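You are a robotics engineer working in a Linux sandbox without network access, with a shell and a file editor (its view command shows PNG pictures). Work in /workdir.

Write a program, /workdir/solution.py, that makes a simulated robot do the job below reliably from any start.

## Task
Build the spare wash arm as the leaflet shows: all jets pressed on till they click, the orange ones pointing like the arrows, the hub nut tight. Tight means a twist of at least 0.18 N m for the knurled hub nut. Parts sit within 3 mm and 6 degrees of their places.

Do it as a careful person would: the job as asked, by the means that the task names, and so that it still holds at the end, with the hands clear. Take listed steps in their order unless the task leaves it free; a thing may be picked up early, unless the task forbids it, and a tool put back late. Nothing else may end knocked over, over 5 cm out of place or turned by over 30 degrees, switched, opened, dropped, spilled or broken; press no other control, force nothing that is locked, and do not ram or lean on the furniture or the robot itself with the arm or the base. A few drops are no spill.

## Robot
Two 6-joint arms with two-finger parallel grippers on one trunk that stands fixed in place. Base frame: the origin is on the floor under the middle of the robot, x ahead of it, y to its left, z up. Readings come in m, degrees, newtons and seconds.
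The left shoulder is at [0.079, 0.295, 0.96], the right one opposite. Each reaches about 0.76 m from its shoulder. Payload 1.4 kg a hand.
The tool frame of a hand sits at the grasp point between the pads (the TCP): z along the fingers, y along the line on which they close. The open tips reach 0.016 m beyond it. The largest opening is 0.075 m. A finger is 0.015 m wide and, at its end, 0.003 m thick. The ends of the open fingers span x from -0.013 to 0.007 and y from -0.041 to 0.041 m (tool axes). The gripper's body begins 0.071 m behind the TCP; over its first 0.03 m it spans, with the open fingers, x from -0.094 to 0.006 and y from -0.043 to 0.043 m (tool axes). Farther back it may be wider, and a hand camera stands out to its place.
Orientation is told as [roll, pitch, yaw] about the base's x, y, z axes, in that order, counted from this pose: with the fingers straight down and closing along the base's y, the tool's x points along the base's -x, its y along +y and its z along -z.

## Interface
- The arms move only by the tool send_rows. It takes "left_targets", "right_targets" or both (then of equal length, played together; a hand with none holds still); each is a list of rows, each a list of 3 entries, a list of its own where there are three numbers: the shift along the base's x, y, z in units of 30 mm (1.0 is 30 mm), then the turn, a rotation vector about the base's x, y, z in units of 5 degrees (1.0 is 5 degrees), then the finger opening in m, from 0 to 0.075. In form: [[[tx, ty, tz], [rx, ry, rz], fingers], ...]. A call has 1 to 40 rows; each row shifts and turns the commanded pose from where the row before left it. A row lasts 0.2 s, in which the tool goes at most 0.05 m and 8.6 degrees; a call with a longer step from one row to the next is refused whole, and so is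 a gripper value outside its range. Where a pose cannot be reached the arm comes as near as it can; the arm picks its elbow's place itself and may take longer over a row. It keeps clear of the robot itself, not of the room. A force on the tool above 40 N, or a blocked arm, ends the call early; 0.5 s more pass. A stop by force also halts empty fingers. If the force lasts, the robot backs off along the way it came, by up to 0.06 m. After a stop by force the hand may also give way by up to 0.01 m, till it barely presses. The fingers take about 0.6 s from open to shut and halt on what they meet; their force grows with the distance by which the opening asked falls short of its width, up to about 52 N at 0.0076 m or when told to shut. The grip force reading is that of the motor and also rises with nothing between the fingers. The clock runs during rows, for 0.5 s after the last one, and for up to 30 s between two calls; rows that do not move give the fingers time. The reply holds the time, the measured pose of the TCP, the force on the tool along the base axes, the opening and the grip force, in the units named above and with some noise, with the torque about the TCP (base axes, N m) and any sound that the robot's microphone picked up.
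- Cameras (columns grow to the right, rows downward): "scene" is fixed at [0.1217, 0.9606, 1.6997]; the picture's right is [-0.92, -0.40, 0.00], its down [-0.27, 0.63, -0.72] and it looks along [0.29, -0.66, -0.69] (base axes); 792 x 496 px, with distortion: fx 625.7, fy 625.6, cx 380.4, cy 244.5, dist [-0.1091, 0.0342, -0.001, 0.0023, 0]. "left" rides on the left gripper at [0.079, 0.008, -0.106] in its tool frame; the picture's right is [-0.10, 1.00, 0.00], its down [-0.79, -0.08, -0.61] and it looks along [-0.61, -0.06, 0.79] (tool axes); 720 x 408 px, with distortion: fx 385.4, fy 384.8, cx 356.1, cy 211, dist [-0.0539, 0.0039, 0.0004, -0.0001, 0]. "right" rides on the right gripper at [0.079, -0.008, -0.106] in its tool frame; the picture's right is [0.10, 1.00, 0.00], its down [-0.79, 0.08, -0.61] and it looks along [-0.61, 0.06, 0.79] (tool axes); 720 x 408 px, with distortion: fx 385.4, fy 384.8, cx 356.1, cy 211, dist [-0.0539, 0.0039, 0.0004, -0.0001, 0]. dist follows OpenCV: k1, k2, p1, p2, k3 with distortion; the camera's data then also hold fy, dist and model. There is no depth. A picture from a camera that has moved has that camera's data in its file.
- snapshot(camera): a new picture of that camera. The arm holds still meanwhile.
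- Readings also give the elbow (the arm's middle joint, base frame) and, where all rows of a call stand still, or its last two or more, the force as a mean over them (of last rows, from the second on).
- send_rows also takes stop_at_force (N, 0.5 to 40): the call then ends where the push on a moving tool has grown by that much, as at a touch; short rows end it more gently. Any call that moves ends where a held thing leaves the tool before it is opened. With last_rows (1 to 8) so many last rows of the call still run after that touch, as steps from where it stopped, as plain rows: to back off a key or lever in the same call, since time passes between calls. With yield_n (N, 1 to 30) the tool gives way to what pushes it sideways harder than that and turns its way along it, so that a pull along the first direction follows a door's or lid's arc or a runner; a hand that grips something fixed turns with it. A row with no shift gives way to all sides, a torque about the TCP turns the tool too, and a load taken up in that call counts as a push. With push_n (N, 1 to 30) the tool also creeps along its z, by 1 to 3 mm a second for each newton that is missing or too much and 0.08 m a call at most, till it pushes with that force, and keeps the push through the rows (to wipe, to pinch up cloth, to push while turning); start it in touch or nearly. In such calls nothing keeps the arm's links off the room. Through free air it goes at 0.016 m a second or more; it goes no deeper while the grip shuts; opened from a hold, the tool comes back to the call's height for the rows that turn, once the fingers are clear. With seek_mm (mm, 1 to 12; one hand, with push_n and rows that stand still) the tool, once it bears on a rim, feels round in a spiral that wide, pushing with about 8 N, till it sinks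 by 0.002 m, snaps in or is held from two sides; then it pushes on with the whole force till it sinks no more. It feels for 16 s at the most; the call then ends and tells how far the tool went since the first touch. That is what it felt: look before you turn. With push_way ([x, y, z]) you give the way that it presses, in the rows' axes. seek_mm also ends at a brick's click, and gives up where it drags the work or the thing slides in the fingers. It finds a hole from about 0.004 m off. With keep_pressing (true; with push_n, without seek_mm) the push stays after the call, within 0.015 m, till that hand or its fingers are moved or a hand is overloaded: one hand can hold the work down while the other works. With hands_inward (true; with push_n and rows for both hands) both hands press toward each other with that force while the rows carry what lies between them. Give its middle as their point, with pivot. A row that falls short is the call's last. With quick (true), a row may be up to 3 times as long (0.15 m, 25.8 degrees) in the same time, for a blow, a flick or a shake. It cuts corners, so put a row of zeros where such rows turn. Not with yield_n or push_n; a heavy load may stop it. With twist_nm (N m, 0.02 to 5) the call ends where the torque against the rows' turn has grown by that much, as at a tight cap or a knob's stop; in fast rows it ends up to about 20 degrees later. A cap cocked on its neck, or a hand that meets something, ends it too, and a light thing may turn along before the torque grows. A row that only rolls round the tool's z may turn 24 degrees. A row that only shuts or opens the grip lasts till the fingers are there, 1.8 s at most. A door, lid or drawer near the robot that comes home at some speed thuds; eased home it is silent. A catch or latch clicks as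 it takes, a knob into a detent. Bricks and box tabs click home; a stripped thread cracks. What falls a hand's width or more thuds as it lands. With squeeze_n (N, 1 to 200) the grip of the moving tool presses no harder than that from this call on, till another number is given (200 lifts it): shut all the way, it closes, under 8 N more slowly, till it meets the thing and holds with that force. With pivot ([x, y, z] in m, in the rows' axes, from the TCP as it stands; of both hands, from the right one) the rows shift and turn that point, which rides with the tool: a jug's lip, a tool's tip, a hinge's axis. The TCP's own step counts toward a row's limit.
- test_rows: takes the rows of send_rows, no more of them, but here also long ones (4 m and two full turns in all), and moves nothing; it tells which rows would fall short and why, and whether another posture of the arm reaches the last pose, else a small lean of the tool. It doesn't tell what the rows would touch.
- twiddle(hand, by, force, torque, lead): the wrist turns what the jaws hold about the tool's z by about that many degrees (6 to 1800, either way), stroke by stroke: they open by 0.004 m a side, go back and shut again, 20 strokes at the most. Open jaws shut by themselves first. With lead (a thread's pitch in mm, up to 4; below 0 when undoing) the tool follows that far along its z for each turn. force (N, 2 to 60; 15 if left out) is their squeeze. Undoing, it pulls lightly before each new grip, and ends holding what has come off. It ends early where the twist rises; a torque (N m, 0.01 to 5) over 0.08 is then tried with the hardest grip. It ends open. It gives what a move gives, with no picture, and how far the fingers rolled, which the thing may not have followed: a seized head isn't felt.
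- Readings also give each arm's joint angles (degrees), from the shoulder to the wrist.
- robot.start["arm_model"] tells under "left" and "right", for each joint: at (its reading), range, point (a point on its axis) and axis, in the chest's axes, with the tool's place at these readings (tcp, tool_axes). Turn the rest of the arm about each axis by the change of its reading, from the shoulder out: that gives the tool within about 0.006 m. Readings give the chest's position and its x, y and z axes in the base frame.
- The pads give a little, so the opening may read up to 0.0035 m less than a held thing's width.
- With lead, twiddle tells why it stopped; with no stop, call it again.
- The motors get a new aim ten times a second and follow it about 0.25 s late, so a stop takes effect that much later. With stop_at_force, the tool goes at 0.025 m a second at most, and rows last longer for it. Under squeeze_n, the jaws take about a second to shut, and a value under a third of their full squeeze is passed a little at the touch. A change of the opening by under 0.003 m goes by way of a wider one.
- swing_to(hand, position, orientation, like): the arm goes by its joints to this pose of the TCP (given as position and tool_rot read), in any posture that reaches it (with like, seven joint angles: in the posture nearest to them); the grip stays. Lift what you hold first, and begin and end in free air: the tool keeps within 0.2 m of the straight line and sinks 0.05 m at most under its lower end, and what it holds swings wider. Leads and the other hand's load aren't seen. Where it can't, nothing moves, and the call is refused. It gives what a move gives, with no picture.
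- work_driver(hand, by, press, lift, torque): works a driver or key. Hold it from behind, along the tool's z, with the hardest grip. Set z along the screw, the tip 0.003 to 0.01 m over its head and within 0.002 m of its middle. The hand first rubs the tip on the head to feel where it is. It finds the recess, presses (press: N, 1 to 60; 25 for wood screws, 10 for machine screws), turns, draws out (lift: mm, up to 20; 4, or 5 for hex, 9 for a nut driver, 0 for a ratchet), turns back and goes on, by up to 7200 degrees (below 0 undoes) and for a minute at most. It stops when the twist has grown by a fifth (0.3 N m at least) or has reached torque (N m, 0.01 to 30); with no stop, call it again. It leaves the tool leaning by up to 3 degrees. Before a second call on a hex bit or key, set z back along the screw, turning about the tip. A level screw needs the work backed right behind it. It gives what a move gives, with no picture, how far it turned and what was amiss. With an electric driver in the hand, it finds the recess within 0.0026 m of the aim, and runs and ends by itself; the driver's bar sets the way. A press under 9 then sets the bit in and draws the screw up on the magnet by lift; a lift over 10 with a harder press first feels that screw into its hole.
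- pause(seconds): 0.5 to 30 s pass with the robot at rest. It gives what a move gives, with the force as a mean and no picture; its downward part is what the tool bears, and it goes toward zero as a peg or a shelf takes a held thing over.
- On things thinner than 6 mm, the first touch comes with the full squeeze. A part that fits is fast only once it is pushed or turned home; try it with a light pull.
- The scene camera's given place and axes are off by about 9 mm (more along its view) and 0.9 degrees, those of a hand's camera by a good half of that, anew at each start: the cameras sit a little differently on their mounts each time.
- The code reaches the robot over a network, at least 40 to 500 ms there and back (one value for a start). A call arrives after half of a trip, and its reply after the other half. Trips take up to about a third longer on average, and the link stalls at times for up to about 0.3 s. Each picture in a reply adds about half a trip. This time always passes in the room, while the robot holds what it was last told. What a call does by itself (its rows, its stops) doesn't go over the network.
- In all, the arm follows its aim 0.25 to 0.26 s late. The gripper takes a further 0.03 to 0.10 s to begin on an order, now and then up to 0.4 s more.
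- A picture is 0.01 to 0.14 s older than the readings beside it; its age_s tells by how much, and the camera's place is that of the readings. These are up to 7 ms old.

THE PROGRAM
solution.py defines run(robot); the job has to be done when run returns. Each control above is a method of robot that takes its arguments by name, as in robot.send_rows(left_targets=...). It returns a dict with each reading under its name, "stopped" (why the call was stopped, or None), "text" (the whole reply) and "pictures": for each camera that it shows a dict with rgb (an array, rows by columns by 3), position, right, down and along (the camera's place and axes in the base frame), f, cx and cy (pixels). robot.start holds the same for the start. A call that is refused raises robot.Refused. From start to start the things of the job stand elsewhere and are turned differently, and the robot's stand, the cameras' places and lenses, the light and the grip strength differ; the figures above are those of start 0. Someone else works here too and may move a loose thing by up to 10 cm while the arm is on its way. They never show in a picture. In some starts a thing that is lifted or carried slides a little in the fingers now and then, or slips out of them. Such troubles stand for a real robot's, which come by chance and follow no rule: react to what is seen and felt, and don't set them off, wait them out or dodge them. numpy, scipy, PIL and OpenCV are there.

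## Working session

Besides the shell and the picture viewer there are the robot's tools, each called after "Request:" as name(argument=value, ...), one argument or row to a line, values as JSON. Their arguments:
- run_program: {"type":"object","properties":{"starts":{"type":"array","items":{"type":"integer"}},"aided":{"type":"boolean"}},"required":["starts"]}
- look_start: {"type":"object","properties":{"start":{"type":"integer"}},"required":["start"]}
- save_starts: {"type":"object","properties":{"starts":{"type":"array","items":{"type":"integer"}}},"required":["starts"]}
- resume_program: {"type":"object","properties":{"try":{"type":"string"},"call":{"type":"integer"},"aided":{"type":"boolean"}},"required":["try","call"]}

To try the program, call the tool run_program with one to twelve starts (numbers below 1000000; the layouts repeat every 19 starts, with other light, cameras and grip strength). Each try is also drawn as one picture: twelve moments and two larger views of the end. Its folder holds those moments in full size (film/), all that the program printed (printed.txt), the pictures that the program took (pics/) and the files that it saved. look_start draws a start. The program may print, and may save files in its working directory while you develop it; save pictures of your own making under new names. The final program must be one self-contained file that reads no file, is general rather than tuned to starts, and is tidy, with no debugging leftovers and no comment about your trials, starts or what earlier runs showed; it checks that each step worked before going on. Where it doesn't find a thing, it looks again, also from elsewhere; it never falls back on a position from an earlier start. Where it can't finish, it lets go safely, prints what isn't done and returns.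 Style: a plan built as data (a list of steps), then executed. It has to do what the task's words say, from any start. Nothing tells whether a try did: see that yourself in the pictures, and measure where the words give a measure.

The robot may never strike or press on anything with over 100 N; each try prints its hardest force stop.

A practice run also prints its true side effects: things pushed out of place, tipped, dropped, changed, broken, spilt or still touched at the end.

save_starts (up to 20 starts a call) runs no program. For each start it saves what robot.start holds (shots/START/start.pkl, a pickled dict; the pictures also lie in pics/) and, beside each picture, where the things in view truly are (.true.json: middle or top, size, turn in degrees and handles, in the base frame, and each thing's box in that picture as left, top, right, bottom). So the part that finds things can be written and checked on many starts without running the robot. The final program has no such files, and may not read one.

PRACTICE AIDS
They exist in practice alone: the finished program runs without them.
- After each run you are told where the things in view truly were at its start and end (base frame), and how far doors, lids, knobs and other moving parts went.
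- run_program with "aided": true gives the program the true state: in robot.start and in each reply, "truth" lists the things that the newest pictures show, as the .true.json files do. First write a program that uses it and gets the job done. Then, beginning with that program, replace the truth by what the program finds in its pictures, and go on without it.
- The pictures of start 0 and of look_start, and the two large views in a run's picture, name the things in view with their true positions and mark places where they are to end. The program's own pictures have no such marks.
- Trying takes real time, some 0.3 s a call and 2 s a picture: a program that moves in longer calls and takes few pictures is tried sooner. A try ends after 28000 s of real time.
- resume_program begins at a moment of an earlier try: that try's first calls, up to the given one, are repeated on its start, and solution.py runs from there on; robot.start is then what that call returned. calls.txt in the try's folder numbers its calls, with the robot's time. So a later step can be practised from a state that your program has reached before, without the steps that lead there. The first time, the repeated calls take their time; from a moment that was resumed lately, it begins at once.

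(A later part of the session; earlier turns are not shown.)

```bash
cd /workdir/dev; cat p8a_choices.py p9a_main.py harness.py load.py sub.py
```

```text
# ---------------------------------------------------------------- choosing grasps, resting spots and the wash arm's station

NEVER = 1000.0
STANDOFF = 0.07

# Tool poses, finger openings and costs, for each of YAWS (counted from the part's heading) and each of TILTS.
Grasps = namedtuple("Grasps", "tools openings cost")
# A grasp that was chosen, and the tool's axes and the spot at which the part is to be let go.
Move = namedtuple("Move", "cost hand tool opening end_axes spot", defaults=(None,))


def heading_of(place):
    """The way that a part's top points if it leans, else the way of its own x."""
    return np.arctan2(place[1, 2], place[0, 2]) if abs(place[2, 2]) < 0.99 else yaw_of(place)


def tool_yaw(axes):
    return np.arctan2(-axes[0, 1], axes[1, 1])


def grasp_poses(kind, middles, axes, upright=True):
    """The tool poses with these axes that hold a part low between the fingertips."""
    sine = -axes[..., 2, 0]
    across = 0.006 * sine - 0.001
    corner = np.maximum((FINGER_PAD[0, 0] - across) * sine, (FINGER_PAD[1, 0] - across) * sine)
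    rise = (0.0008 if kind.bore else 0.004) + corner - (kind.height / 2 if upright else kind.radius)
    return poses(axes, middles + rise[..., None] * UP - across[..., None] * axes[..., 0] - TIP * axes[..., 2])


def backed_off(tools):
    return poses(tools[..., :3, :3], tools[..., :3, 3] - STANDOFF * tools[..., :3, 2])


def reach_cost(hand, tools):
    joints = hand.joints_for(tools)
    cramped = np.maximum(1 - hand.linkage.room(joints) / 0.25, 0)
    return NEVER * (shortfall(hand, tools) > 0) + 3 * cramped ** 2 + 4 * tools[..., 2, 0] ** 2 + 0.3 * joints[..., 5] ** 2


def grasp_table(hand, room, kind, place, hover=0.025):
    """All ways to hold a part at a place."""
    tools = grasp_poses(kind, middle_of(kind, place), turns(UP, heading_of(place)) @ AXES, abs(place[2, 2]) > 0.7)
    hull = apply(place, part_hull(kind)) - tools[..., None, :3, 3]
    openings = np.minimum(2 * np.abs(hull @ tools[..., :3, 1:2]).max(axis=(-1, -2)) + 0.014, WIDEST)
    skew = np.abs(tools[..., :3, 1] @ place[:3, 2])
    cost = reach_cost(hand, tools) + 8 * skew + NEVER * (skew > 0.4)
    for other in (backed_off(tools), poses(tools[..., :3, :3], tools[..., :3, 3] + UP * hover)):
        cost += NEVER * (shortfall(hand, other) > 0.02)
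    some = cost < NEVER
    if some.any():
        floor, rest = room.clearance(tools[some], hand_points(openings[some]))
        floor = np.minimum(floor, room.clearance(tools[some], hand_points(2 * kind.radius))[0])
        lift = np.maximum(0.0005 - floor, 0)
        tools[some, 2, 3] += lift
        cost[some] += 4 * np.maximum(1 - rest / 0.012, 0) ** 2 + NEVER * (rest < 0.002)
        cost[some] += 10 * lift / kind.height + NEVER * (lift > 0.55 * kind.height)
    return Grasps(tools, openings, cost)


def best_of(costs):
    return np.unravel_index(np.argmin(costs), costs.shape)


def seat_table(hand, room, kind, seat):
    """For each way of holding a part, the cost of bringing it to a seat, and the tool's axes there."""
    tools, _, cost = grasp_table(hand, room, kind, seat, hover=0.07 if kind.bore else 0.04)
    axes = tools[..., :3, :3]
    if kind is DRIVE_JET:
        return cost + NEVER * (np.abs(np.sin(YAWS)) > 0.1)[:, None], axes
    each = cost.argmin(axis=0), np.arange(len(TILTS))
    return np.broadcast_to(cost[each], cost.shape), np.broadcast_to(axes[each], axes.shape)


def direct_move(bench, part, seat):
    """The best way to take a part straight to its seat."""
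    room, moves = room_on(bench, but=part), []
    for hand in bench.hands:
        tools, openings, cost = grasp_table(hand, room, part.kind, part.place)
        seat_cost, axes = seat_table(hand, room, part.kind, seat)
        cost = cost + seat_cost + NEVER * (part.stance != "flat") + 0.5 * hand.parked
        best = best_of(cost)
        moves.append(Move(cost[best], hand, tools[best], openings[best], axes[best]))
    return min(moves, key=lambda move: move.cost)


def free_spots(room, kind, reserved=()):
    """Level spots on the board or the table with room for a part, and what speaks against each."""
    radius = 0.02 if kind is DRIVE_JET else kind.radius
    across = np.arange(radius + 0.012 - BOARD_HALF[1], 0.12, 0.02)
    local = np.stack(np.meshgrid(np.arange(-0.42, 0.43, 0.02), across, 0), axis=-1).reshape(-1, 3)
    spots = apply(room.board, local)
    spots[:, 2] = ground(room.board, spots)
    level = ground(room.board, spots, radius + 0.025) == ground(room.board, spots, -radius - 0.01)
    posts = np.vstack([room.posts, np.reshape(reserved, (-1, 4))])
    space = (np.linalg.norm(spots[:, None, :2] - posts[:, :2], axis=-1) - posts[:, 2]).min(axis=1) - radius
    cost = 4 * np.maximum(1 - space / 0.04, 0) ** 2 + 30 * np.maximum(-0.12 - local[:, 1], 0) + 0.5 * (np.abs(local[:, 0]) > BOARD_HALF[0])
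    return spots[level & (space > 0.015)], cost[level & (space > 0.015)]


def spot_table(hand, kind, spots):
    """The cost of holding a part at each spot, for each of YAWS and TILTS."""
    cost = np.full((len(spots),) + AXES.shape[:2], NEVER)
    near = np.linalg.norm((spots - hand.linkage.foot)[:, :2], axis=1) < 0.6
    tools = grasp_poses(kind, spots[near, None, None] + UP * kind.height / 2, AXES)
    cost[near] = reach_cost(hand, tools) + NEVER * (shortfall(hand, backed_off(tools)) > 0.02) + NEVER * (TILTS > 0.62)
    return cost


def onward_costs(spot_tables, held_costs):
    """For each spot and each heading of a part there, the least cost of what is next done with it."""
    return np.min([(np.roll(table, -turn, axis=1) + costs[turn]).min(axis=2)
                   for table, costs in zip(spot_tables, held_costs) for turn in range(len(YAWS))], axis=0)


def rest_pose(kind, held, axes, spot):
    """The tool pose with these axes that brings a held part down on a spot."""
    place = pose(matrix=axes) @ held
    return pose(spot + UP * half_height(kind, place) - middle_of(kind, place), axes)


def is_clear(hand, room, tool, opening):
    floor, rest = room.clearance(tool[None], hand_points(opening))
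    return floor[0] > -0.003 and rest[0] > 0.006 and shortfall(hand, tool) < 0.02


def relay_move(bench, part, seat, reserved=()):
    """The best way to set a part down elsewhere: upright if it can be, and so that it goes on to its seat from there."""
    kind, room = part.kind, room_on(bench, but=part)
    spots, spot_cost = free_spots(room, kind, reserved)
    tables = [spot_table(hand, kind, spots) for hand in bench.hands]
    detour = 25 + 30 * np.linalg.norm(spots - seat[:3, 3], axis=1)[:, None]
    when_upright = np.minimum(onward_costs(tables, [seat_table(hand, Room(room.board, []), kind, seat)[0] for hand in bench.hands]), detour)
    rightable = ((np.cos(YAWS) < -0.999)[:, None] & (TILTS > 0.5)) | ((np.cos(YAWS) > 0.999)[:, None] & (TILTS < -0.5))
    when_lying = 45 + np.minimum(onward_costs(tables, [NEVER * ~rightable] * 2), detour)
    yaws, options = np.arange(len(YAWS)), []
    for hand, table in zip(bench.hands, tables):
        grasps = grasp_table(hand, room, kind, part.place)
        pinch = 4.0 * (np.abs(grasps.tools[..., :3, 1] @ part.place[:3, 0]) > 0.25) * (kind is DRIVE_JET)
        leans = np.arccos(np.clip((part.place[:3, 2] @ grasps.tools[..., :3, :3]) @ AXES[0, :, 2].T, -1, 1))
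        for ending, onward in ((6 * leans + NEVER * (leans > 0.62), when_upright), (NEVER * (np.abs(leans - np.pi / 2) > 0.5), when_lying)):
            holding = (grasps.cost + pinch)[..., None] + ending
            for yaw in np.flatnonzero(holding.min(axis=(1, 2)) < NEVER):
                cost = table + holding[yaw].min(axis=0) + (onward[:, yaws - yaw] + spot_cost[:, None])[..., None]
                cost += (3 * np.linalg.norm(spots - part.place[:3, 3], axis=1) + 0.5 * hand.parked)[:, None, None]
                flat = cost.reshape(len(spots), -1)
                for spot in np.argsort(flat.min(axis=1))[:12]:
                    end = best_of(cost[spot])
                    start = yaw, holding[yaw, :, end[1]].argmin()
                    options.append(Move(cost[spot][end], hand, grasps.tools[start], grasps.openings[start], AXES[end], spots[spot]))
    for move in sorted(options, key=lambda move: move.cost):
        if move.cost < NEVER and is_clear(move.hand, room, rest_pose(kind, inv(move.tool) @ part.place, move.end_axes, move.spot), move.opening):
            return move
    raise Trouble(f"the {kind.name} cannot be reached")


def nearest_rest(bench, hand):
    """The tool's axes and the spot for setting a held part down close by."""
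    kind, held, _ = hand.load
    room = room_on(bench)
    spots, spot_cost = free_spots(room, kind)
    leans = np.arccos(np.clip(AXES[0, :, 2] @ held[:3, 2], -1, 1))
    cost = spot_table(hand, kind, spots) + 10 * leans + np.abs(wrap(YAWS - tool_yaw(hand.tool)))[:, None]
    cost += (spot_cost + 10 * np.linalg.norm(spots - hand.tool[:3, 3], axis=1))[:, None, None]
    options = [(AXES[best_of(cost[spot])], spots[spot]) for spot in np.argsort(cost.min(axis=(1, 2)))]
    return next((option for option in options if is_clear(hand, room, rest_pose(kind, held, *option), hand.width + 0.014)), options[0])


def span(hand, tilt, height):
    """How far from its shoulder a hand works at a height, with the fingers leaned by tilt."""
    distances = np.arange(0.4, 0.75, 0.002)
    tools = poses(tool_axes(0, tilt), hand.linkage.foot * (1, 1, 0) + np.outer(distances, (1, 0, 0)) + UP * height)
    return distances[shortfall(hand, tools) == 0].max(initial=0.4)


def within_reach(bench, washes, points, tilt, margin):
    """For each place of the wash arm, whether all these points of it are in some hand's reach."""
    places = np.asarray(points) @ np.swapaxes(washes[:, :3, :3], 1, 2) + washes[:, None, :3, 3]
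    near = [np.linalg.norm((places - hand.linkage.foot)[..., :2], axis=-1) < span(hand, tilt, places[0, 0, 2]) - margin for hand in bench.hands]
    return np.any(near, axis=0).all(axis=1)


def blockers(bench, station):
    """The loose parts in the wash arm's way to a station."""
    way, found = between(bench.wash, station, np.linspace(0, 1, 8)), []
    for part in bench.parts():
        posts = np.array(part_posts(part.kind, part.place))
        along, across = np.abs([apply(inv(wash), posts[:, :3])[:, :2] for wash in way]).T
        space = (np.maximum(across - blade_width(np.minimum(along, 0.2)), along - 0.2) - posts[:, 2:3]).min(axis=0)
        if space.min() < min(0.014, space[0] - 0.002):
            found.append(part)
    return found


def best_station(bench, points, tilt):
    """A place for the wash arm, along the board, with these points in reach and little in the way."""
    yaw = yaw_of(bench.wash) - wrap(2 * (yaw_of(bench.wash) - yaw_of(bench.board))) / 2
    local = np.stack(np.meshgrid(np.arange(-0.17, 0.171, 0.01), np.arange(-0.145, 0.1, 0.005), 0), axis=-1).reshape(-1, 3)
    stations = poses(rot((0, 0, yaw)), apply(bench.board, local))
    stations = stations[within_reach(bench, stations, points, tilt, 0.008)]
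    if not len(stations):
        raise Trouble("no place on the board is near enough")
    cost = 10 * np.linalg.norm(stations[:, :3, 3] - bench.wash[:3, 3], axis=1)
    cost += 15 * np.maximum(np.abs(apply(inv(bench.board), stations[:, :3, 3])[:, 0]) - 0.075, 0)
    return stations[np.argmin(cost + [len(blockers(bench, station)) for station in stations])]


# ---------------------------------------------------------------- the plan

Step = namedtuple("Step", "name action arguments", defaults=((),))
TRIES = 8


def make_plan(bench):
    """The leaflet's steps in their order, with what has to come before them."""
    plan = [Step(f"look round with the {hand.side} hand", survey, (hand,)) for hand in bench.hands]
    plan.append(Step("bring the pegs within reach", reach_pegs))
    for kind, pegs in ((ROUND_JET, INNER_PEGS), (DRIVE_JET, OUTER_PEGS)):
        plan += [Step(f"press on {kind.name} {number}", fit_part, (kind, along, DECK)) for number, along in enumerate(pegs, 1)]
    plan.append(Step("bring the hub within reach", reach_hub))
    height = DECK
    for kind in (SLIP_RING, COLLAR, SEAL, NUT):
        plan.append(Step(f"put on the {kind.name}", fit_part, (kind, 0.0, height)))
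        height += kind.height
    plan.append(Step("tighten the hub nut", tighten, (height - NUT.height,)))
    plan.append(Step("take the hands away", clear_hands))
    return plan


def attempt(robot, action, *arguments):
    """Tells whether an action went through."""
    try:
        action(*arguments)
    except (Trouble, robot.Refused) as trouble:
        print(f"  {trouble}")
        return False
    return True


def carry_out(robot, bench, step):
    for _ in range(TRIES):
        if attempt(robot, step.action, bench, *step.arguments):
            return True
        any(attempt(robot, recover, bench) for _ in range(3))
    return False


def run(robot):
    bench = Bench(robot)
    plan = make_plan(bench)
    for number, step in enumerate(plan):
        print(step.name)
        if not carry_out(robot, bench, step):
            attempt(robot, clear_hands, bench)
            print("Not done: " + "; ".join(step.name for step in plan[number:]))
            return
    print("The wash arm is built.")
exec(open('/workdir/dev/load.py').read())
import traceback
_run=run;LOG=open('log.txt','w');G={}
def log(*a,**k): print(*a,file=LOG,flush=True,**k)
class Spy:
    def __init__(s,robot): s.robot=robot;s.start=robot.start;s.Refused=robot.Refused;s.T=[];s.n=0;s.pics=0;s.t=0
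    def __getattr__(s,name):
        f=getattr(s.robot,name)
        def g(**k):
            r=f(**k);s.n+=1;s.t=r.get('time_s',s.t)
            if name=='snapshot': s.T=r.get('truth') or [];s.pics+=1
            ex=[l for l in r['text'].split('\n') if l and not l.startswith(('left_','right_','chest','time_s','truth')) and 'joints allow' not in l]
            if ex and name!='snapshot': log('      >',s.n,' | '.join(ex)[:300])
            return r
        return g
MM=np.r_[[1e3]*3,[57.3]*3]
def overlay(tag):
    b,h,p=G['bench'],G.get('hand'),G.get('pic')
    if p is None: return
    c=p.clear.copy();p.clear[:]=1;im=draw(p,b.model('wash'),inv(p.camera)@b.wash,2);draw(p,board_edges,inv(p.camera)@b.board,2,im)
    for q in b.parts(): draw(p,partial(part_edges,q.kind),inv(p.camera)@q.place,2,im,(255,255,0))
    if G.get('load'): draw(p,partial(part_edges,G['load'].kind),inv(h.mount)@G['load'].place,2,im,(0,255,0))
    p.clear=c;cv2.imwrite(f'o{G["spy"].n:04d}_{tag}.jpg',im)
def wrapf(owner,name,before=None,after=None):
    f=owner[name] if isinstance(owner,dict) else getattr(owner,name)
    def g(*a,**k):
        before and before(*a,**k);r=f(*a,**k);after and after(r,*a,**k);return r
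    owner.__setitem__(name,g) if isinstance(owner,dict) else setattr(owner,name,g)
_g=globals()
def pp(part): return f'{part.kind.name} {part.stance} {part.score:.2f} {part.place[:3,3]*1e3} h{np.degrees(heading_of(part.place)):.0f}'
def ax(a): return f'y{np.degrees(tool_yaw(a)):.0f} t{np.degrees(np.arcsin(-a[2,0])):.0f}'
def tr(kind,near=None):
    T=G['spy'].T;W=[t for t in T if 'wash arm' in t['name']];out=[]
    for t in T:
        if W and kind.name.split()[-1] in t['name'] and kind.name.split()[0] in t['name']:
            c=apply(inv(flat_pose(*W[0]['centre'][:2],0.748,np.radians(W[0]['yaw']))),t['centre'])
            if abs(c[1])<0.02 and abs(c[0])<0.2: out.append(f"[{c[0]*1e3:.1f} {c[1]*1e3:.1f} {c[2]*1e3:.0f}] y{t['yaw']-W[0]['yaw']:.0f} T{t['tilt']}")
    return out
ST=open('states.pkl','wb')
def keep(**k): pickle.dump(k,ST);ST.flush()
def after_look(r,b,h):
    G.update(pic=r,hand=h,load=h.load);s=G['spy'];keep(what='look',n=s.n,k=s.pics,side=h.side,state=G['before'],truth=s.T,caller=[f.name for f in traceback.extract_stack() if f.name not in('g','<lambda>','after_look')][-3:])
    f=G.get('fitting')
    if f and h.load and f.hand is h and np.linalg.norm(f.offset()[:2])<0.02: log('      look',s.n,f.offset()*MM,'true',[t for t in tr(f.kind) if abs(float(t[1:].split()[0])-f.seat[0,3]*1e3)<15])
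wrapf(Bench,'look',lambda b,h:G.update(before=dump(b)),after_look)
wrapf(Fitting,'__init__',after=lambda r,f,*a:G.update(fitting=f))
def after_send(r,h,*a,**k):
    f=G.get('fitting')
    if f and h.load and f.hand is h and np.linalg.norm(f.offset()[:2])<0.02: log('        ',G['spy'].n,[x.name for x in traceback.extract_stack() if x.name in('trim','line','lean_on','relax','go')],f.offset()*MM,'F',np.array(h.reply[h.side+'_ft_force']))
wrapf(Hand,'send',after=after_send)
wrapf(Bench,'fit',after=lambda r,b,h,p,n:r.support<0.75 and r.count>25 and log('      fit',G['spy'].n,n,round(r.support,2),r.count,round(r.strain,1)))
wrapf(Bench,'inspect',after=lambda r,b,p,k,s:log('    inspect',G['spy'].n,k.name,None if r is None else r*MM,round(s[2,3]*1e3,1),tr(k)))
wrapf(_g,'pick',lambda b,m,p:log('  pick',G['spy'].n,m.hand.side,pp(p),f'cost {m.cost:.1f}',ax(m.tool),'->',ax(m.end_axes),m.spot is not None and m.spot*1e3),lambda r,b,m,p:log('    width',m.hand.width))
wrapf(_g,'settle',after=lambda r,*a,**k:r>0.0016 and log('    settle',round(r*1e3,1)))
wrapf(_g,'slide_wash',lambda b,s:log('  slide',G['spy'].n,b.wash[:3,3]*1e3,'->',s[:3,3]*1e3),lambda r,b,s:log('    now',gap(s,b.wash)*MM))
wrapf(_g,'look_at',lambda b,h,p,*a:log('    look_at',h.side,p*1e3))
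wrapf(Fitting,'line_up',after=lambda r,f:log('    lined',G['spy'].n,f.offset()*MM,'inhand',gap(f.hand.load.grasped,f.hand.load.place)*MM))
wrapf(Fitting,'press',after=lambda r,f,*a:log('    pressed',r,(f.hand.tool@f.hand.load.place-f.bench.wash@f.seat)[:3,3]*1e3,ax(f.hand.tool),round(f.offset()[5]*57.3,1),'F',f.hand.push))
wrapf(_g,'wind_up',after=lambda r,*a:log('    wind',r))
_attempt=attempt
def attempt(robot,action,*a):
    try: action(*a)
    except (Trouble,robot.Refused) as e:
        log('  TROUBLE',G['spy'].n,e);print(G['spy'].n,e);overlay('trouble');return False
    return True
wrapf(_g,'carry_out',lambda r,b,s:(G.update(bench=b,fitting=None),keep(what='step',n=G['spy'].n,name=s.name,state=dump(b)),log(f'{s.name} [{G["spy"].n} calls {G["spy"].t:.0f}s cpu {time.process_time():.0f}]')),lambda r,ro,b,s:'look' in s.name and log(*[pp(p) for p in b.parts()],sep='\n'))
def run(robot):
    G['spy']=spy=Spy(robot);t0=time.time();first=None;opt=eval(open('/workdir/dev/options.py').read())
    if robot.start['time_s']>1:
        R=records(glob.glob(f"/workdir/runs/{opt['resume'][0]}_*")[0]);r=[r for r in R if r['what']=='step' and r['n']==opt['resume'][1]][-1]
        spy.start=R[0]['start'];spy.n=r['n'];first=r['name']
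    keep(what='start',start=spy.start,resumed=bool(first));bench=Bench(spy);plan=make_plan(bench)
    if first: restore(bench,r['state']);plan=plan[[s.name for s in plan].index(first):]
    for step in plan[:opt.get('steps',99)]:
        if not carry_out(spy,bench,step): print('NOT DONE',step.name);break
    print('end',spy.n,'calls',spy.pics,'pics',round(time.time()-t0),'s real',round(time.process_time()),'cpu; votes',round(bench.arrow_votes))
import glob,pickle,time,sys,os
os.environ['OMP_NUM_THREADS']='1';os.environ['OPENBLAS_NUM_THREADS']='1'
for _f in sorted(glob.glob('/workdir/dev/p[0-9]*_*.py')):
    if not _f.endswith('0.py'): exec(compile(open(_f).read(),_f,'exec'))
np.set_printoptions(precision=2,suppress=True,linewidth=200)
def draw(pic,model,place,z=1,im=None,col=(255,0,255)):
    if im is None: im=cv2.resize(np.ascontiguousarray(pic.rgb[...,::-1]).astype(np.uint8),None,fx=z,fy=z,interpolation=cv2.INTER_CUBIC)
    for u in pic.outline(model,place)[1]: cv2.circle(im,tuple(int(round(v)) for v in (u+.5)*z-.5),0 if z<3 else 1,col,-1)
    return im
def crop(im,c,r):
    im=cv2.copyMakeBorder(im,r,r,r,r,cv2.BORDER_CONSTANT); x,y=int(np.clip(c[0],0,im.shape[1]-2*r)),int(np.clip(c[1],0,im.shape[0]-2*r))
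    return im[y:y+2*r,x:x+2*r].copy()
def grid(ims,n,out='/tmp/a.png'):
    ims=list(ims)
    while len(ims)%n: ims.append(ims[0]*0)
    cv2.imwrite(out,np.vstack([np.hstack(ims[i:i+n]) for i in range(0,len(ims),n)]))
import copy
def _plain(o):
    if isinstance(o,Kind): return ('KIND',o.name)
    if isinstance(o,(Sighting,Load)): return (type(o).__name__,[_plain(v) for v in o])
    if isinstance(o,tuple): return ('T',[_plain(v) for v in o])
    if isinstance(o,list): return [_plain(v) for v in o]
    return copy.deepcopy(o)
def _back(o):
    if isinstance(o,tuple):
        if o[0]=='KIND': return [k for k in STOCK if k.name==o[1]][0]
        v=[_back(x) for x in o[1]];return tuple(v) if o[0]=='T' else globals()[o[0]](*v)
    if isinstance(o,list): return [_back(v) for v in o]
    return copy.deepcopy(o)
def dump(b):
    f=lambda o,no:{k:_plain(v) for k,v in o.__dict__.items() if k not in no}
    d=dict(bench=f(b,('belief','hands')),belief=f(b.belief,('linkages',)),hands=[f(h,('robot','belief','linkage','reply')) for h in b.hands])
    for h,e in zip(b.hands,d['hands']): e['reply']={k:v for k,v in h.reply.items() if k!='pictures'}
    return d
def restore(b,d):
    for o,e in zip([b,b.belief]+b.hands,[d['bench'],d['belief']]+d['hands']): o.__dict__.update({k:_back(v) for k,v in e.items()})
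    return b
def records(folder):
    out=[]
    with open(folder+'/states.pkl','rb') as f:
        while True:
            try: out.append(pickle.load(f))
            except Exception: return out
class Still:
    def __init__(s,start): s.start=start
def looks(folder):
    """Yields (record, bench before the look, hand, picture data) of a run."""
    import json
    R=records(folder);F=sorted((f for f in glob.glob(folder+'/pics/*.png') if '/000_' not in f),key=lambda f:int(os.path.basename(f).split('_')[0]))
    F=F[len(F)-max([r['k'] for r in R if r['what']=='look']+[0]):] if R[0].get('resumed') else F
    for r in R[1:]:
        if r['what']!='look': continue
        def get(r=r):
            f=F[r['k']-1];data=json.load(open(f[:-3]+'json'));data['rgb']=cv2.imread(f)[...,::-1].copy()
            robot=Still(R[0]['start']);robot.snapshot=lambda camera:dict(text='',pictures={camera:data})
            b=restore(Bench(robot),r['state']);return b,b.hands[r['side']=='right']
        yield r,get
def sub(f,a,b,n=1):
    f='/workdir/dev/'+f;s=open(f).read();assert a in s,(f,a);assert n==0 or s.count(a)==1,(f,a,s.count(a));open(f,'w').write(s.replace(a,b))
```

```bash
cd /workdir/dev; cat p9_skills.py
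```

```text
# ---------------------------------------------------------------- going places and looking round

# Points to look at, in the board's axes for the right hand: a first round, and one for what that has missed.
FIRST_ROUND = [(0.14, -0.13), (0.1, 0.01), (0.3, 0.01), (0.34, -0.13)]
SECOND_ROUND = [(0.0, -0.1), (0.0, 0.07), (0.2, 0.1), (0.43, 0.03), (0.43, -0.12), (0.22, -0.08)]
OVERVIEWS = [((0.38, 0.14, 1.0), -0.25, 0.1), ((0.48, 0.08, 1.0), -0.3, 0.35), ((0.34, 0.2, 1.02), 0.0, 0.0)]


def go(bench, hand, goal):
    if "board" in bench.found:
        hand.follow(route(hand, room_on(bench), goal))
    else:
        hand.follow(swing(hand, hand.tool, goal))


def park(bench, hand):
    if not hand.parked:
        go(bench, hand, pose((0.27, hand.sign * 0.36, 0.98), tool_axes(0, 0)))
        hand.parked = True


def travel(bench, hand, goal):
    """Takes a hand to a pose, with the other one out of its way."""
    for other in bench.hands:
        if other is not hand:
            park(bench, other)
    go(bench, hand, goal)


def overview_pose(hand, position, yaw, tilt):
    return pose(np.multiply(position, (1, hand.sign, 1)), tool_axes(hand.sign * yaw, tilt))


def find_work(bench, hand):
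    """Looks from above till the board and the wash arm are made out."""
    for view in OVERVIEWS:
        travel(bench, hand, overview_pose(hand, *view))
        picture = bench.look(hand)
        if {"board", "wash"} <= picture.made_out:
            return bench.take_stock(picture)
        if "board" in picture.made_out:
            bench.found.discard("wash")
    raise Trouble("the board and the wash arm were not made out")


def look_at(bench, hand, point, on_deck=False):
    travel(bench, hand, view_pose(hand, point, 0.33, bench.board[2, 3] + 0.12))
    picture = bench.look(hand)
    bench.take_stock(picture, on_deck)
    return picture


def survey(bench, hand):
    """Measures a hand's camera and joints, and notes the parts on its side."""
    fits = []
    for view in OVERVIEWS:
        travel(bench, hand, overview_pose(hand, *view))
        fits.append(hand.find_fingers())
        if fits[-1].support > 0.8:
            break
    hand.mount = inv(max(fits, key=lambda fit: fit.support).place)
    find_work(bench, hand)
    for along, across in FIRST_ROUND:
        look_at(bench, hand, apply(bench.board, (-hand.sign * along, across, 0)))


def look_for(bench, kind):
    """Looks round, nearest first, till all parts of a kind are noted."""
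    for on_deck, views in enumerate((FIRST_ROUND, SECOND_ROUND + FIRST_ROUND)):
        for hand in sorted(bench.hands, key=lambda hand: hand.parked):
            points = [apply(bench.board, (-hand.sign * along, across, 0)) for along, across in views]
            for point in sorted(points, key=lambda point, start=hand.tool[:3, 3]: np.linalg.norm(point - start)):
                if len(bench.parts(kind)) >= bench.wanted(kind):
                    return
                look_at(bench, hand, point, on_deck)
    if not bench.parts(kind):
        raise Trouble(f"no {kind.name} was found")


# ---------------------------------------------------------------- picking up and setting down

def sight_again(bench, hand, part):
    """A closer look at the part that is to be picked up."""
    picture = bench.look(hand)
    seen = make_out(picture, part.kind, middle_of(part.kind, part.place), bench.height_at)
    bench.forget(part)
    if seen:
        bench.note(seen)
        step = gap(part.place, seen.place)
        if np.linalg.norm(step[:3]) < 0.012 and np.linalg.norm(step[3:6 if part.kind is DRIVE_JET else 5]) < 0.3 and seen.stance == part.stance:
            return seen
    bench.take_stock(picture)
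    raise Trouble(f"the {part.kind.name} does not lie as noted")


def settle(hand, goal, tolerance, free=True):
    """Brings the fingertips to their goal; tells how far off they are at last."""
    for tries in range(5):
        error = np.linalg.norm((apply(hand.tool, UP * TIP) - apply(goal, UP * TIP)) @ goal[:3, :3] * (1, 0.6, 1))
        if error < tolerance or tries == 4:
            return error
        hand.trim(goal, UP * TIP, (1, 1, 1, 0.02, 0.02, 0.02), free)


def back_off(hand, height):
    hand.line(raised(hand, hand.tool, hand.tool[2, 3] + height))


def pick(bench, move, part):
    hand, kind, goal = move.hand, part.kind, move.tool
    hand.opening = move.opening
    for stage in (backed_off, partial(shifted, shift=UP * 0.025)):
        travel(bench, hand, stage(goal)) if stage is backed_off else hand.line(stage(goal))
        seen = sight_again(bench, hand, part)
        turn = wrap(heading_of(seen.place) - heading_of(part.place)) if kind is DRIVE_JET or part.stance == "lying" else 0
        goal = flat_pose(*middle_of(kind, seen.place), turn) @ shifted(goal, -middle_of(kind, part.place))
        part = seen
    hand.line(goal, 0.008)
    if settle(hand, goal, 0.0015) > 0.004:
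        raise Trouble(f"the fingers did not get down to the {kind.name}")
    held = inv(hand.tool) @ part.place
    hand.grip(0.0)
    if not 2 * kind.radius - 0.005 < hand.width < move.opening - 0.009:
        hand.grip(move.opening)
        raise Trouble(f"the fingers missed the {kind.name}")
    held = shifted(held, -middle_of(kind, held) * (0, 1, 0))
    hand.load = Load(kind, held, held)
    bench.forget(part)
    back_off(hand, 0.03)


def let_go(hand):
    hand.relax()
    hand.load = None
    hand.grip(min(hand.width + 0.014, WIDEST))


def set_down(bench, hand, axes, spot):
    kind, spot = hand.load.kind, apply(inv(bench.board), spot)

    def goal():
        tool = rest_pose(kind, hand.load.place, axes, apply(bench.board, spot))
        return shifted(tool, UP * max(-room_on(bench).clearance(tool[None], hand_points(hand.width))[0][0], 0))

    travel(bench, hand, shifted(goal(), UP * 0.025))
    bench.look(hand)
    hand.line(goal(), 0.008)
    if hand.tool[2, 3] > goal()[2, 3] + 0.001:
        hand.lean_on(0.004)
    middle = middle_of(kind, hand.tool @ hand.load.place)
    let_go(hand)
    start = hand.tool
    hand.follow(between(start, shifted(start, UP * 0.025), (0.3, 0.6, 1)) + between(shifted(start, UP * 0.025), backed_off(start), (0.3, 0.6, 1)))
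    picture = bench.look(hand)
    seen = make_out(picture, kind, middle, bench.height_at)
    bench.note(seen) if seen else bench.take_stock(picture)


def relay(bench, part, seat, reserved=()):
    move = relay_move(bench, part, seat, reserved)
    pick(bench, move, part)
    set_down(bench, move.hand, move.end_axes, move.spot)


def recover(bench):
    """After a trouble: frees the hands, with no part left in them."""
    for hand in bench.hands:
        if not hand.parked and "board" in bench.found:
            hand.relax()
            if not hand.load and hand.opening == 0:
                hand.grip(min(hand.width + 0.014, WIDEST))
            room = room_on(bench)
            if np.minimum(*room.clearance(hand.tool[None], hand_points(hand.width, hand.load)))[0] < 0.02:
                back_off(hand, 0.055)
    for hand in sorted(bench.hands, key=lambda hand: hand.parked):
        if "board" in bench.found and "wash" not in bench.found:
            find_work(bench, hand)
        if hand.load:
            set_down(bench, hand, *nearest_rest(bench, hand))


# ---------------------------------------------------------------- fitting the parts

# Where to aim beside the seat, in the tool's axes, each time that a part has met the rim.
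FEELERS = np.array([(0, 0, 0), (0, 0, 0), (1.5, 0, 0), (-1.5, 0, 0), (0, 1.5, 0), (0, -1.5, 0)]) / 1000
CENTRING = (1, 1, 0.3, 0.02, 0.02, 0.005)
ENTERED = 0.005


class Fitting:
    """A held part on its way down a peg or the hub."""

    def __init__(self, bench, hand, seat, yaw):
        self.bench, self.hand, self.seat, self.yaw, self.kind = bench, hand, seat, yaw, hand.load.kind
        self.rim = (HUB_TOP if self.kind.bore else PEG_TOP) - seat[2, 3]
        self.aside = np.zeros(3)

    def target(self, height=0.0):
        return shifted(self.bench.wash @ self.seat, self.aside + UP * height)

    def goal(self, height):
        target, back = self.target(height), inv(self.hand.load.place)
        spin = 0 if self.kind is DRIVE_JET else self.yaw - tool_yaw(target @ back)
        return target @ flat_pose(0, 0, 0, spin) @ back

    def offset(self):
        """The step from the seat to the held part."""
        return gap(self.target(), self.hand.tool @ self.hand.load.place)

    def look(self):
        if "load" not in self.bench.watch(self.hand).made_out:
            raise Trouble(f"the {self.kind.name} was not made out in the fingers")

    def step_to(self, height, free=True):
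        weights = CENTRING[:5] + (0.03,) if self.kind is DRIVE_JET else CENTRING
        self.hand.trim(self.goal(height), self.hand.load.place[:3, 3], weights, free)

    def line_up(self):
        self.hand.line(self.goal(self.rim + 0.014), 0.008)
        self.look()
        for height in (0.009, 0.005):
            self.step_to(self.rim + height)
        self.look()
        for _ in range(5):
            offset = self.offset()
            if np.hypot(*offset[:2]) < 0.001 and (self.kind is not DRIVE_JET or abs(offset[5]) < np.radians(1.5)):
                break
            self.step_to(self.rim + 0.004)

    def enter(self):
        """Gets the part over the rim of its peg or the hub."""
        travel(self.bench, self.hand, self.goal(self.rim + 0.03))
        self.look()
        tips = apply(inv(self.hand.load.place) , FINGER_PAD[:2])[:, 2].min()
        if tips < (-0.003 if self.kind.bore else 0.001) or max(shortfall(self.hand, self.goal(h)) for h in (0, self.rim + 0.014)) > 0.05:
            raise Trouble(f"the {self.kind.name} sits badly in the fingers")
        for feeler in FEELERS:
            self.aside = self.hand.tool[:3, :3] @ feeler * (1, 1, 0)
            self.line_up()
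            self.step_to(self.rim - ENTERED, free=False)
            for _ in range(3):
                if self.offset()[2] > self.rim - ENTERED:
                    self.hand.lean_on(0.004)
            self.bench.belief.loosen("wash", 0.001, 0.5)
            if self.offset()[2] < self.rim - ENTERED or self.hand.snaps:
                return
        raise Trouble(f"the {self.kind.name} did not go on")

    def press(self, done, most):
        """Presses in small steps till done, with no more than so many newtons."""
        for _ in range(14):
            if done() or self.hand.push > most:
                break
            self.hand.lean_on(0.005)
        return done()

    def click_home(self):
        if not self.press(lambda: self.hand.snaps and self.hand.push > 8, 25) and not self.hand.snaps:
            raise Trouble(f"the {self.kind.name} did not click")

    def slide_home(self):
        if self.kind is not NUT:
            self.hand.line(self.goal(0), 0.006, free=False)
        low = self.rim - ENTERED if self.kind is NUT else 0.002
        if not self.press(lambda: self.offset()[2] < low and self.hand.push > 4, 14):
            raise Trouble(f"the {self.kind.name} stuck on the hub")


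def seat_for(bench, kind, along, height):
    return flat_pose(along, 0, height, arrow_heading(along, bench.sense) if kind is DRIVE_JET else 0)


def fetch(bench, kind, seat):
    """Gets a part into a hand so that it can go on its seat; gives that move."""
    for _ in range(5):
        look_for(bench, kind)
        part = min(bench.parts(kind), key=lambda part: apply(inv(bench.wash), part.place[:3, 3])[0])
        move = direct_move(bench, part, bench.wash @ seat)
        if move.cost < NEVER:
            pick(bench, move, part)
            return move
        relay(bench, part, bench.wash @ seat)
    raise Trouble(f"the {kind.name} could not be brought within reach")


def fit_part(bench, kind, along, height):
    """Puts a part on its seat and makes sure that it is there."""
    seat = seat_for(bench, kind, along, height)
    move = fetch(bench, kind, seat)
    hand = move.hand
    hand.snaps = 0
    fitting = Fitting(bench, hand, seat, tool_yaw(move.end_axes))
    fitting.enter()
    fitting.slide_home() if kind.bore else fitting.click_home()
    if kind is NUT:
        seat = shifted(seat, UP * fitting.offset()[2])
    let_go(hand)
    bench.mounted.append((kind, seat))
    bench.belief.loosen("wash", 0.0015, 0.7)
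    back_off(hand, 0.055 if kind.bore else 0.04)
    step = bench.inspect(bench.watch(hand), kind, seat)
    if step is None or abs(step[2]) > 0.003:
        bench.mounted.pop()
        raise Trouble(f"the {kind.name} does not sit on its place")


# ---------------------------------------------------------------- drawing the wash arm near, and tightening the nut

HUB = Kind("hub", HUB_RADIUS, 0.016, 0.0, 0.0, "grey")
TIGHT, FIRM = 0.18, 0.42  # N m: what the task asks, and what is applied to be well above it
STROKE = 170


def slide_wash(bench, station):
    """Takes the wash arm by its hub and slides it to a station."""
    handle = pose(UP * max([0.034] + [seat[2, 3] + kind.height for kind, seat in bench.mounted if kind.bore and kind is not NUT]))
    kind, handle = bench.mounted[-1] if bench.wanted(NUT) == 0 else (HUB, handle)
    moves = []
    for hand in bench.hands:
        start, end = (grasp_table(hand, room_on(bench, wash=wash), kind, wash @ handle) for wash in (bench.wash, station))
        best = best_of(start.cost + end.cost)
        moves.append(((start.cost + end.cost)[best], hand, inv(bench.wash) @ start.tools[best], start.openings[best]))
    cost, hand, grasp, hand.opening = min(moves, key=lambda move: move[0])
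    if cost > NEVER:
        raise Trouble("the wash arm's hub cannot be reached")
    travel(bench, hand, backed_off(bench.wash @ grasp))
    bench.watch(hand)
    hand.line(shifted(bench.wash @ grasp, UP * 0.025))
    bench.watch(hand)
    hand.line(bench.wash @ grasp, 0.008)
    settle(hand, bench.wash @ grasp, 0.002)
    grasp = inv(bench.wash) @ hand.tool
    hand.grip(0.0)
    if abs(hand.width - 2 * kind.radius) > 0.005:
        raise Trouble("the fingers missed the hub")
    try:
        hand.line(station @ grasp, 0.006, free=False)
    finally:
        now = hand.tool @ inv(grasp)
        bench.belief.put("wash", now[0, 3], now[1, 3], yaw_of(now))
        bench.belief.loosen("wash", 0.003, 2)
    let_go(hand)
    back_off(hand, 0.045)
    bench.watch(hand)


def draw_near(bench, points, tilt, spare):
    """Slides the wash arm till these points of it are in reach with the fingers leaned by tilt, or spare more."""
    station = None
    for _ in range(14):
        if within_reach(bench, bench.wash[None], points, tilt + spare, 0)[0] and abs(np.sin(yaw_of(inv(bench.board) @ bench.wash))) < 0.4:
            return
        for kind in filter(bench.wanted, STOCK):
            look_for(bench, kind)
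        station = best_station(bench, points, tilt) if station is None else station
        in_the_way = blockers(bench, station)
        if in_the_way:
            part = min(in_the_way, key=lambda part: part.place[0, 3])
            along = 0 if part.kind.bore else 0.12 * np.sign(apply(inv(station), part.place[:3, 3])[0])
            lane = [post for wash in between(bench.wash, station, np.linspace(0, 1, 6)) for post in wash_posts(wash, [])]
            relay(bench, part, station @ seat_for(bench, part.kind, along, DECK), lane)
        else:
            slide_wash(bench, station)
            station = None
    raise Trouble("the wash arm could not be brought within reach")


def reach_pegs(bench):
    draw_near(bench, [(along, 0, 0.05) for along in INNER_PEGS + OUTER_PEGS], np.radians(25), np.radians(5))


def reach_hub(bench):
    draw_near(bench, [(0, 0, 0.065)], 0.0, 0.0)


def measure_nut(bench, hand):
    """Looks at the nut between the open fingers and notes its height on the hub."""
    kind, seat = bench.mounted[-1]
    step = bench.inspect(bench.watch(hand), kind, seat)
    if step is None:
        raise Trouble("the nut is not seen on the hub")
    bench.mounted[-1] = kind, shifted(seat, UP * step[2])
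    return seat[2, 3] + step[2]


def wind_up(hand, room_left):
    """Turns on in small steps till the twist is firm; gives the twist reached."""
    twists = [0.0, 0.0]
    for _ in range(min(int(room_left / 1.5), 20)):
        hand.roll(1.5, 2)
        twists.append(hand.twist)
        if min(twists[-2:]) > FIRM or twists[-1] > 1.5 * FIRM:
            break
    return min(twists[-2:])


def tighten(bench, height):
    """Screws the nut down stroke by stroke, pressing on it so that the wash arm stays put."""
    reach_hub(bench)
    hand = min(bench.hands, key=lambda hand: np.linalg.norm((bench.wash[:3, 3] - hand.linkage.foot)[:2]))

    def goal():
        towards = bench.wash[:3, 3] - hand.linkage.foot
        return pose(apply(bench.wash, (0, 0, height + 0.005 + TIP)), tool_axes(np.arctan2(towards[1], towards[0]) + np.radians(STROKE / 2), 0))

    hand.opening = 2 * NUT.radius + 0.014
    travel(bench, hand, raised(hand, goal(), goal()[2, 3] + 0.03))
    for _ in range(14):
        measure_nut(bench, hand)
        hand.line(goal(), 0.008)
        settle(hand, goal(), 0.0012)
        hand.grip(0.0)
        if abs(hand.width - 2 * NUT.radius) > 0.004:
            raise Trouble("the fingers missed the nut")
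        hand.lean_on(0.028)
        first = hand.joints[5]
        twist = 0.0
        if not hand.roll(STROKE, 5, twist_nm=0.15):
            hand.lean_on(0.028)
            twist = wind_up(hand, STROKE + 20 - abs(np.degrees(hand.joints[5] - first)))
        let_go(hand)
        bench.belief.loosen("wash", 0.002, 2)
        if twist > FIRM:
            back_off(hand, 0.04)
            if measure_nut(bench, hand) > height + 0.003:
                raise Trouble("the nut jams before it is down")
            print(f"The hub nut holds {twist:.2f} N m.")
            return
        hand.line(goal())
    raise Trouble("the nut does not get tight")


def check_jets(bench):
    """A last look at every jet."""
    for kind, seat in bench.mounted:
        pass


def clear_hands(bench):
    for hand in bench.hands:
        park(bench, hand)
```

```bash
cd /workdir/dev; cat bed.py; echo ------; cat t30.py; echo -----; cat t31.py; echo -----; cat t32.py; echo ----; cat t21.py
```

```text
exec(open('/workdir/dev/load.py').read())
import warnings
def true_wash(r):
    W=[t for t in r['truth'] if 'wash arm' in t['name']]
    return W and flat_pose(*W[0]['centre'][:2],0.748,np.radians(W[0]['yaw']))
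def truths(r,kind): return [t for t in r['truth'] if kind.name in t['name']]
def centre(kind,place): return apply(place,(0.0053*(kind is DRIVE_JET),0,kind.height/2))
def cases(pattern,want,step=1):
    out=[]
    for d in sorted(glob.glob('/workdir/runs/'+pattern)):
        for r,get in list(looks(d)):
            if want(r): out.append((d,r,get))
    return out[::step]
def held(r): return r['state']['hands'][r['side']=='right']['load'] is not None and 'watch' in r['caller']
def eval_held(C,show=False):
    E={}
    for d,r,get in C:
        b,h=get();p=b.look(h);k=h.load.kind;W=true_wash(r)
        if not len(W) or 'wash' not in p.made_out: continue
        est=inv(b.wash)@h.tool@h.load.place;c=centre(k,est)
        T=min(truths(r,k),key=lambda t:np.linalg.norm(apply(inv(W),t['centre'])-c),default=None)
        if not T: continue
        e=(inv(h.tool)@b.wash)[:3,:3]@(c-apply(inv(W),T['centre']));e=rot((0,0,-tool_yaw(h.tool)))@b.wash[:3,:3]@(c-apply(inv(W),T['centre']))*1e3
        yaw=np.degrees(wrap(yaw_of(est)+yaw_of(W)-np.radians(T['yaw']-90))) if k is DRIVE_JET else 0
        row=[*e,np.degrees(lean_of(est))-T['tilt'],yaw,'load' in p.made_out];E.setdefault(k.name,[]).append(row)
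        if show and (np.hypot(*e[:2])>2 or abs(row[3])>3 or abs(yaw)>3.5 or not row[-1]): print('  ',d[-8:],r['n'],k.name,np.array(row),T['tilt'])
    for k,v in E.items(): v=np.array(v);print(f'{k:15s}',len(v),'mean',v.mean(0),'sd',v.std(0)[:5],'max',np.abs(v).max(0)[:5])
def eval_sight(C,show=False):
    E={}
    for d,r,get in C:
        b,h=get();p=b.look(h);B=[t for t in r['truth'] if 'board' in t['name']]
        if not B or not b.parts(): continue
        B=flat_pose(*B[0]['centre'][:2],0.748,np.radians(B[0]['yaw']));q=min(b.parts(),key=lambda q:np.linalg.norm(q.place[:3,3]-apply(h.tool,UP*0.05)));k=q.kind
        s=make_out(p,k,middle_of(k,q.place),b.height_at,q)
        if not s: print('  none',d[-8:],r['n'],k.name);continue
        c=centre(k,inv(b.board)@s.place);T=min(truths(r,k),key=lambda t:np.linalg.norm(apply(inv(B),t['centre'])-c),default=None)
        if not T: continue
        e=rot((0,0,-tool_yaw(h.tool)))@b.board[:3,:3]@(c-apply(inv(B),T['centre']))*1e3
        yaw=np.degrees(wrap(yaw_of(inv(b.board)@s.place)+yaw_of(B)-np.radians(T['yaw']-90))) if k is DRIVE_JET else 0
        row=[*e,np.degrees(lean_of(s.place))-T['tilt'],yaw,s.score];E.setdefault(k.name,[]).append(row)
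        if show and (np.linalg.norm(e)>3 or abs(row[3])>5 or abs(yaw)>3.5 or s.score<0.6): print('  ',d[-8:],r['n'],k.name,s.stance,np.array(row),T['tilt'])
    for k,v in E.items(): v=np.array(v);print(f'{k:15s}',len(v),'mean',v.mean(0),'sd',v.std(0),'max',np.abs(v).max(0)[:5])
def eval_wash(C):
    S={'wash':[],'board':[]}
    old=Bench.fit
    def fit(s,h,p,n):
        f=old(s,h,p,n);f.count>25 and S[n].append(f.support);return f
    Bench.fit=fit
    for d,r,get in C: b,h=get();b.look(h)
    Bench.fit=old
    for n,v in S.items(): print(n,len(v),np.percentile(v,[0,2,10,25,50,90]))
def anyc(**k): ANY_CONTRAST[:]=[dict(black=0.7,**k).get(n,0) for n in TONES];print('==',k)
------
exec(open('/workdir/dev/bed.py').read())
H=cases('018_*',held);S=cases('018_*',lambda r:'sight_again' in r['caller'])
if sys.argv[1]=='s': eval_sight(S,True)
for k in eval(sys.argv[2]):
    print(k);Hand.HELD_FAST=spread(np.array(k[0])/1e3,k[1]);eval_held(H)
-----
exec(open('/workdir/dev/bed.py').read())
# drive jets seen from many sides: tune the nozzle
D=[]
for d,r,get in cases('018_*',lambda r:r['n']>5 and any(t['name']=='drive jet' for t in r['truth']) and ('sight_again' in r['caller'] or 'watch' in r['caller'])):
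    b,h=get();p=b.look(h);B=[t for t in r['truth'] if 'board' in t['name']]
    if not B: continue
    B=b.board@inv(flat_pose(*B[0]['centre'][:2],0.748,np.radians(B[0]['yaw'])))
    for t in truths(r,DRIVE_JET):
        if t['tilt'] or t['centre'][2]>0.773 or h.load and h.load.kind is DRIVE_JET: continue
        pl=inv(p.camera)@B@flat_pose(*t['centre'],np.radians(t['yaw']-90))@pose((-0.0055,0,-0.008))
        if pl[2,3]<0.27 and p.shows(p.project(apply(pl,part_hull(DRIVE_JET)))).all():
            f=seek_outline(p,partial(part_edges,DRIVE_JET),pl,spread((0.0015,0.0015,0.0005),(0.2,0.2,1)));D.append((p,f.place))
print(len(D),sum(unit(inv(pl)[:3,3])[0]>0.4 for p,pl in D))
def setp(v):
    global NOZZLE_OUTLINE,SLOT,SLOT_EDGES
    NOZZLE_LOW[:]=0.006,-v[0],v[1];NOZZLE_HIGH[:]=v[2],v[0],v[3]
    NOZZLE_OUTLINE = polygon([(NOZZLE_LOW[0], NOZZLE_LOW[1]), (NOZZLE_HIGH[0], NOZZLE_LOW[1]),(NOZZLE_HIGH[0], NOZZLE_HIGH[1]), (NOZZLE_LOW[0], NOZZLE_HIGH[1])], 0.001, margin=0.0007)
    SLOT = pose((v[4], 0, v[5]), rot((0, np.pi / 2, 0)))
    SLOT_EDGES = moved_edges(flat_edges(polygon(np.array([(1, -3), (1, 3), (-1, 3), (-1, -3)]) / 1000, 0.0005, 0.0003), 0, "dark"), SLOT)
def score(v):
    setp(v);return np.mean([fit_outline(p,partial(part_edges,DRIVE_JET),pl,pl,spread((0.001,0.001,0.0002),(0.1,0.1,1)),(3,2,2)).support for p,pl in D])
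v=np.array([4.5,8,20.5,15,20.5,11.5])/1e3;s=score(v);print(s)
for it,st in enumerate((5,5,2.5,2.5)):
    for i in range(6):
        for sg in(1,-1):
            w=v.copy();w[i]+=sg*st*1e-4;t=score(w)
            if t>s: v,s=w,t;break
    print(v*1e3,s)
-----
exec(open('/workdir/dev/bed.py').read())
ims=[]
for d,r,get in cases('018_*',lambda r:held(r) and r['state']['hands'][r['side']=='right']['load'][1][0][1]=='round jet',3):
    b,h=get();Hand.HELD_FAST=Hand.HELD_LOOSELY=spread((.001,.0005,.001),.3);p=b.look(h);k=h.load.kind;pl=inv(h.mount)@h.load.place;p.clear[:]=1
    for hull in finger_hulls(h.width): p.cover(apply(inv(h.mount), hull))
    rows,px,n=p.outline(partial(part_edges,k),pl);off,st=p.find_edges(rows,px,n,2)
    dot=rows[:,9]==TONE_NAMES.index('dark');top=(rows[:,2]>0.008)&~dot;foot=rows[:,2]<0.008
    f=fit_outline(p,partial(part_edges,k),pl,pl,spread(1e-5,.01))
    print(d[-7:],r['n'],round(f.support,2),'foot',off[foot].mean().round(2),'top',off[top].mean().round(2),'dot',dot.any() and (off[dot].mean().round(2),(2*off[dot]*n[dot,1]).mean().round(2)),gap(h.load.grasped,h.load.place)[:3]*1e3)
    z=7;p.rgb=255*(p.rgb/255)**0.6
    im=draw(p,partial(part_edges,k),pl,z);ims.append(crop(im,p.project(middle_of(k,pl)[None])[0]*z,250))
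grid(ims[-8:],4)
----
exec(open('/workdir/dev/data.py').read())
class FB(Bench):
    board=wash=None
    def __init__(s): s.mounted=[];s.loose=[]
import itertools
for name,g in itertools.groupby(surveys(),key=lambda a:a[0]):
    if len(sys.argv)>1 and name not in sys.argv[1:]: continue
    b=FB();t0=time.time()
    for _,e,p,parts in g:
        b.board,b.wash=e['board'],e['wash'];b.take_stock(p)
    out=[];used=set()
    for s in b.loose:
        c=middle_of(s.kind,s.place)+(s.place[:3,0]*0.0055 if s.kind is DRIVE_JET else 0)
        d,i=min((np.linalg.norm(c-c2),i) for i,(k,c2,t) in enumerate(parts) if k is s.kind);t=parts[i][2];used.add(i)
        want='flat' if t['tilt']<5 else 'leaning' if t['tilt']<60 else 'lying'
        if d>0.004 or want!=s.stance: out.append(f'{s.kind.name} {want}>{s.stance} {s.score:.2f} d{d*1e3:.0f}')
    print(name,len(b.loose),round(time.time()-t0,1),out,[(parts[i][0].name,parts[i][1].round(2)) for i in range(len(parts)) if i not in used])
```

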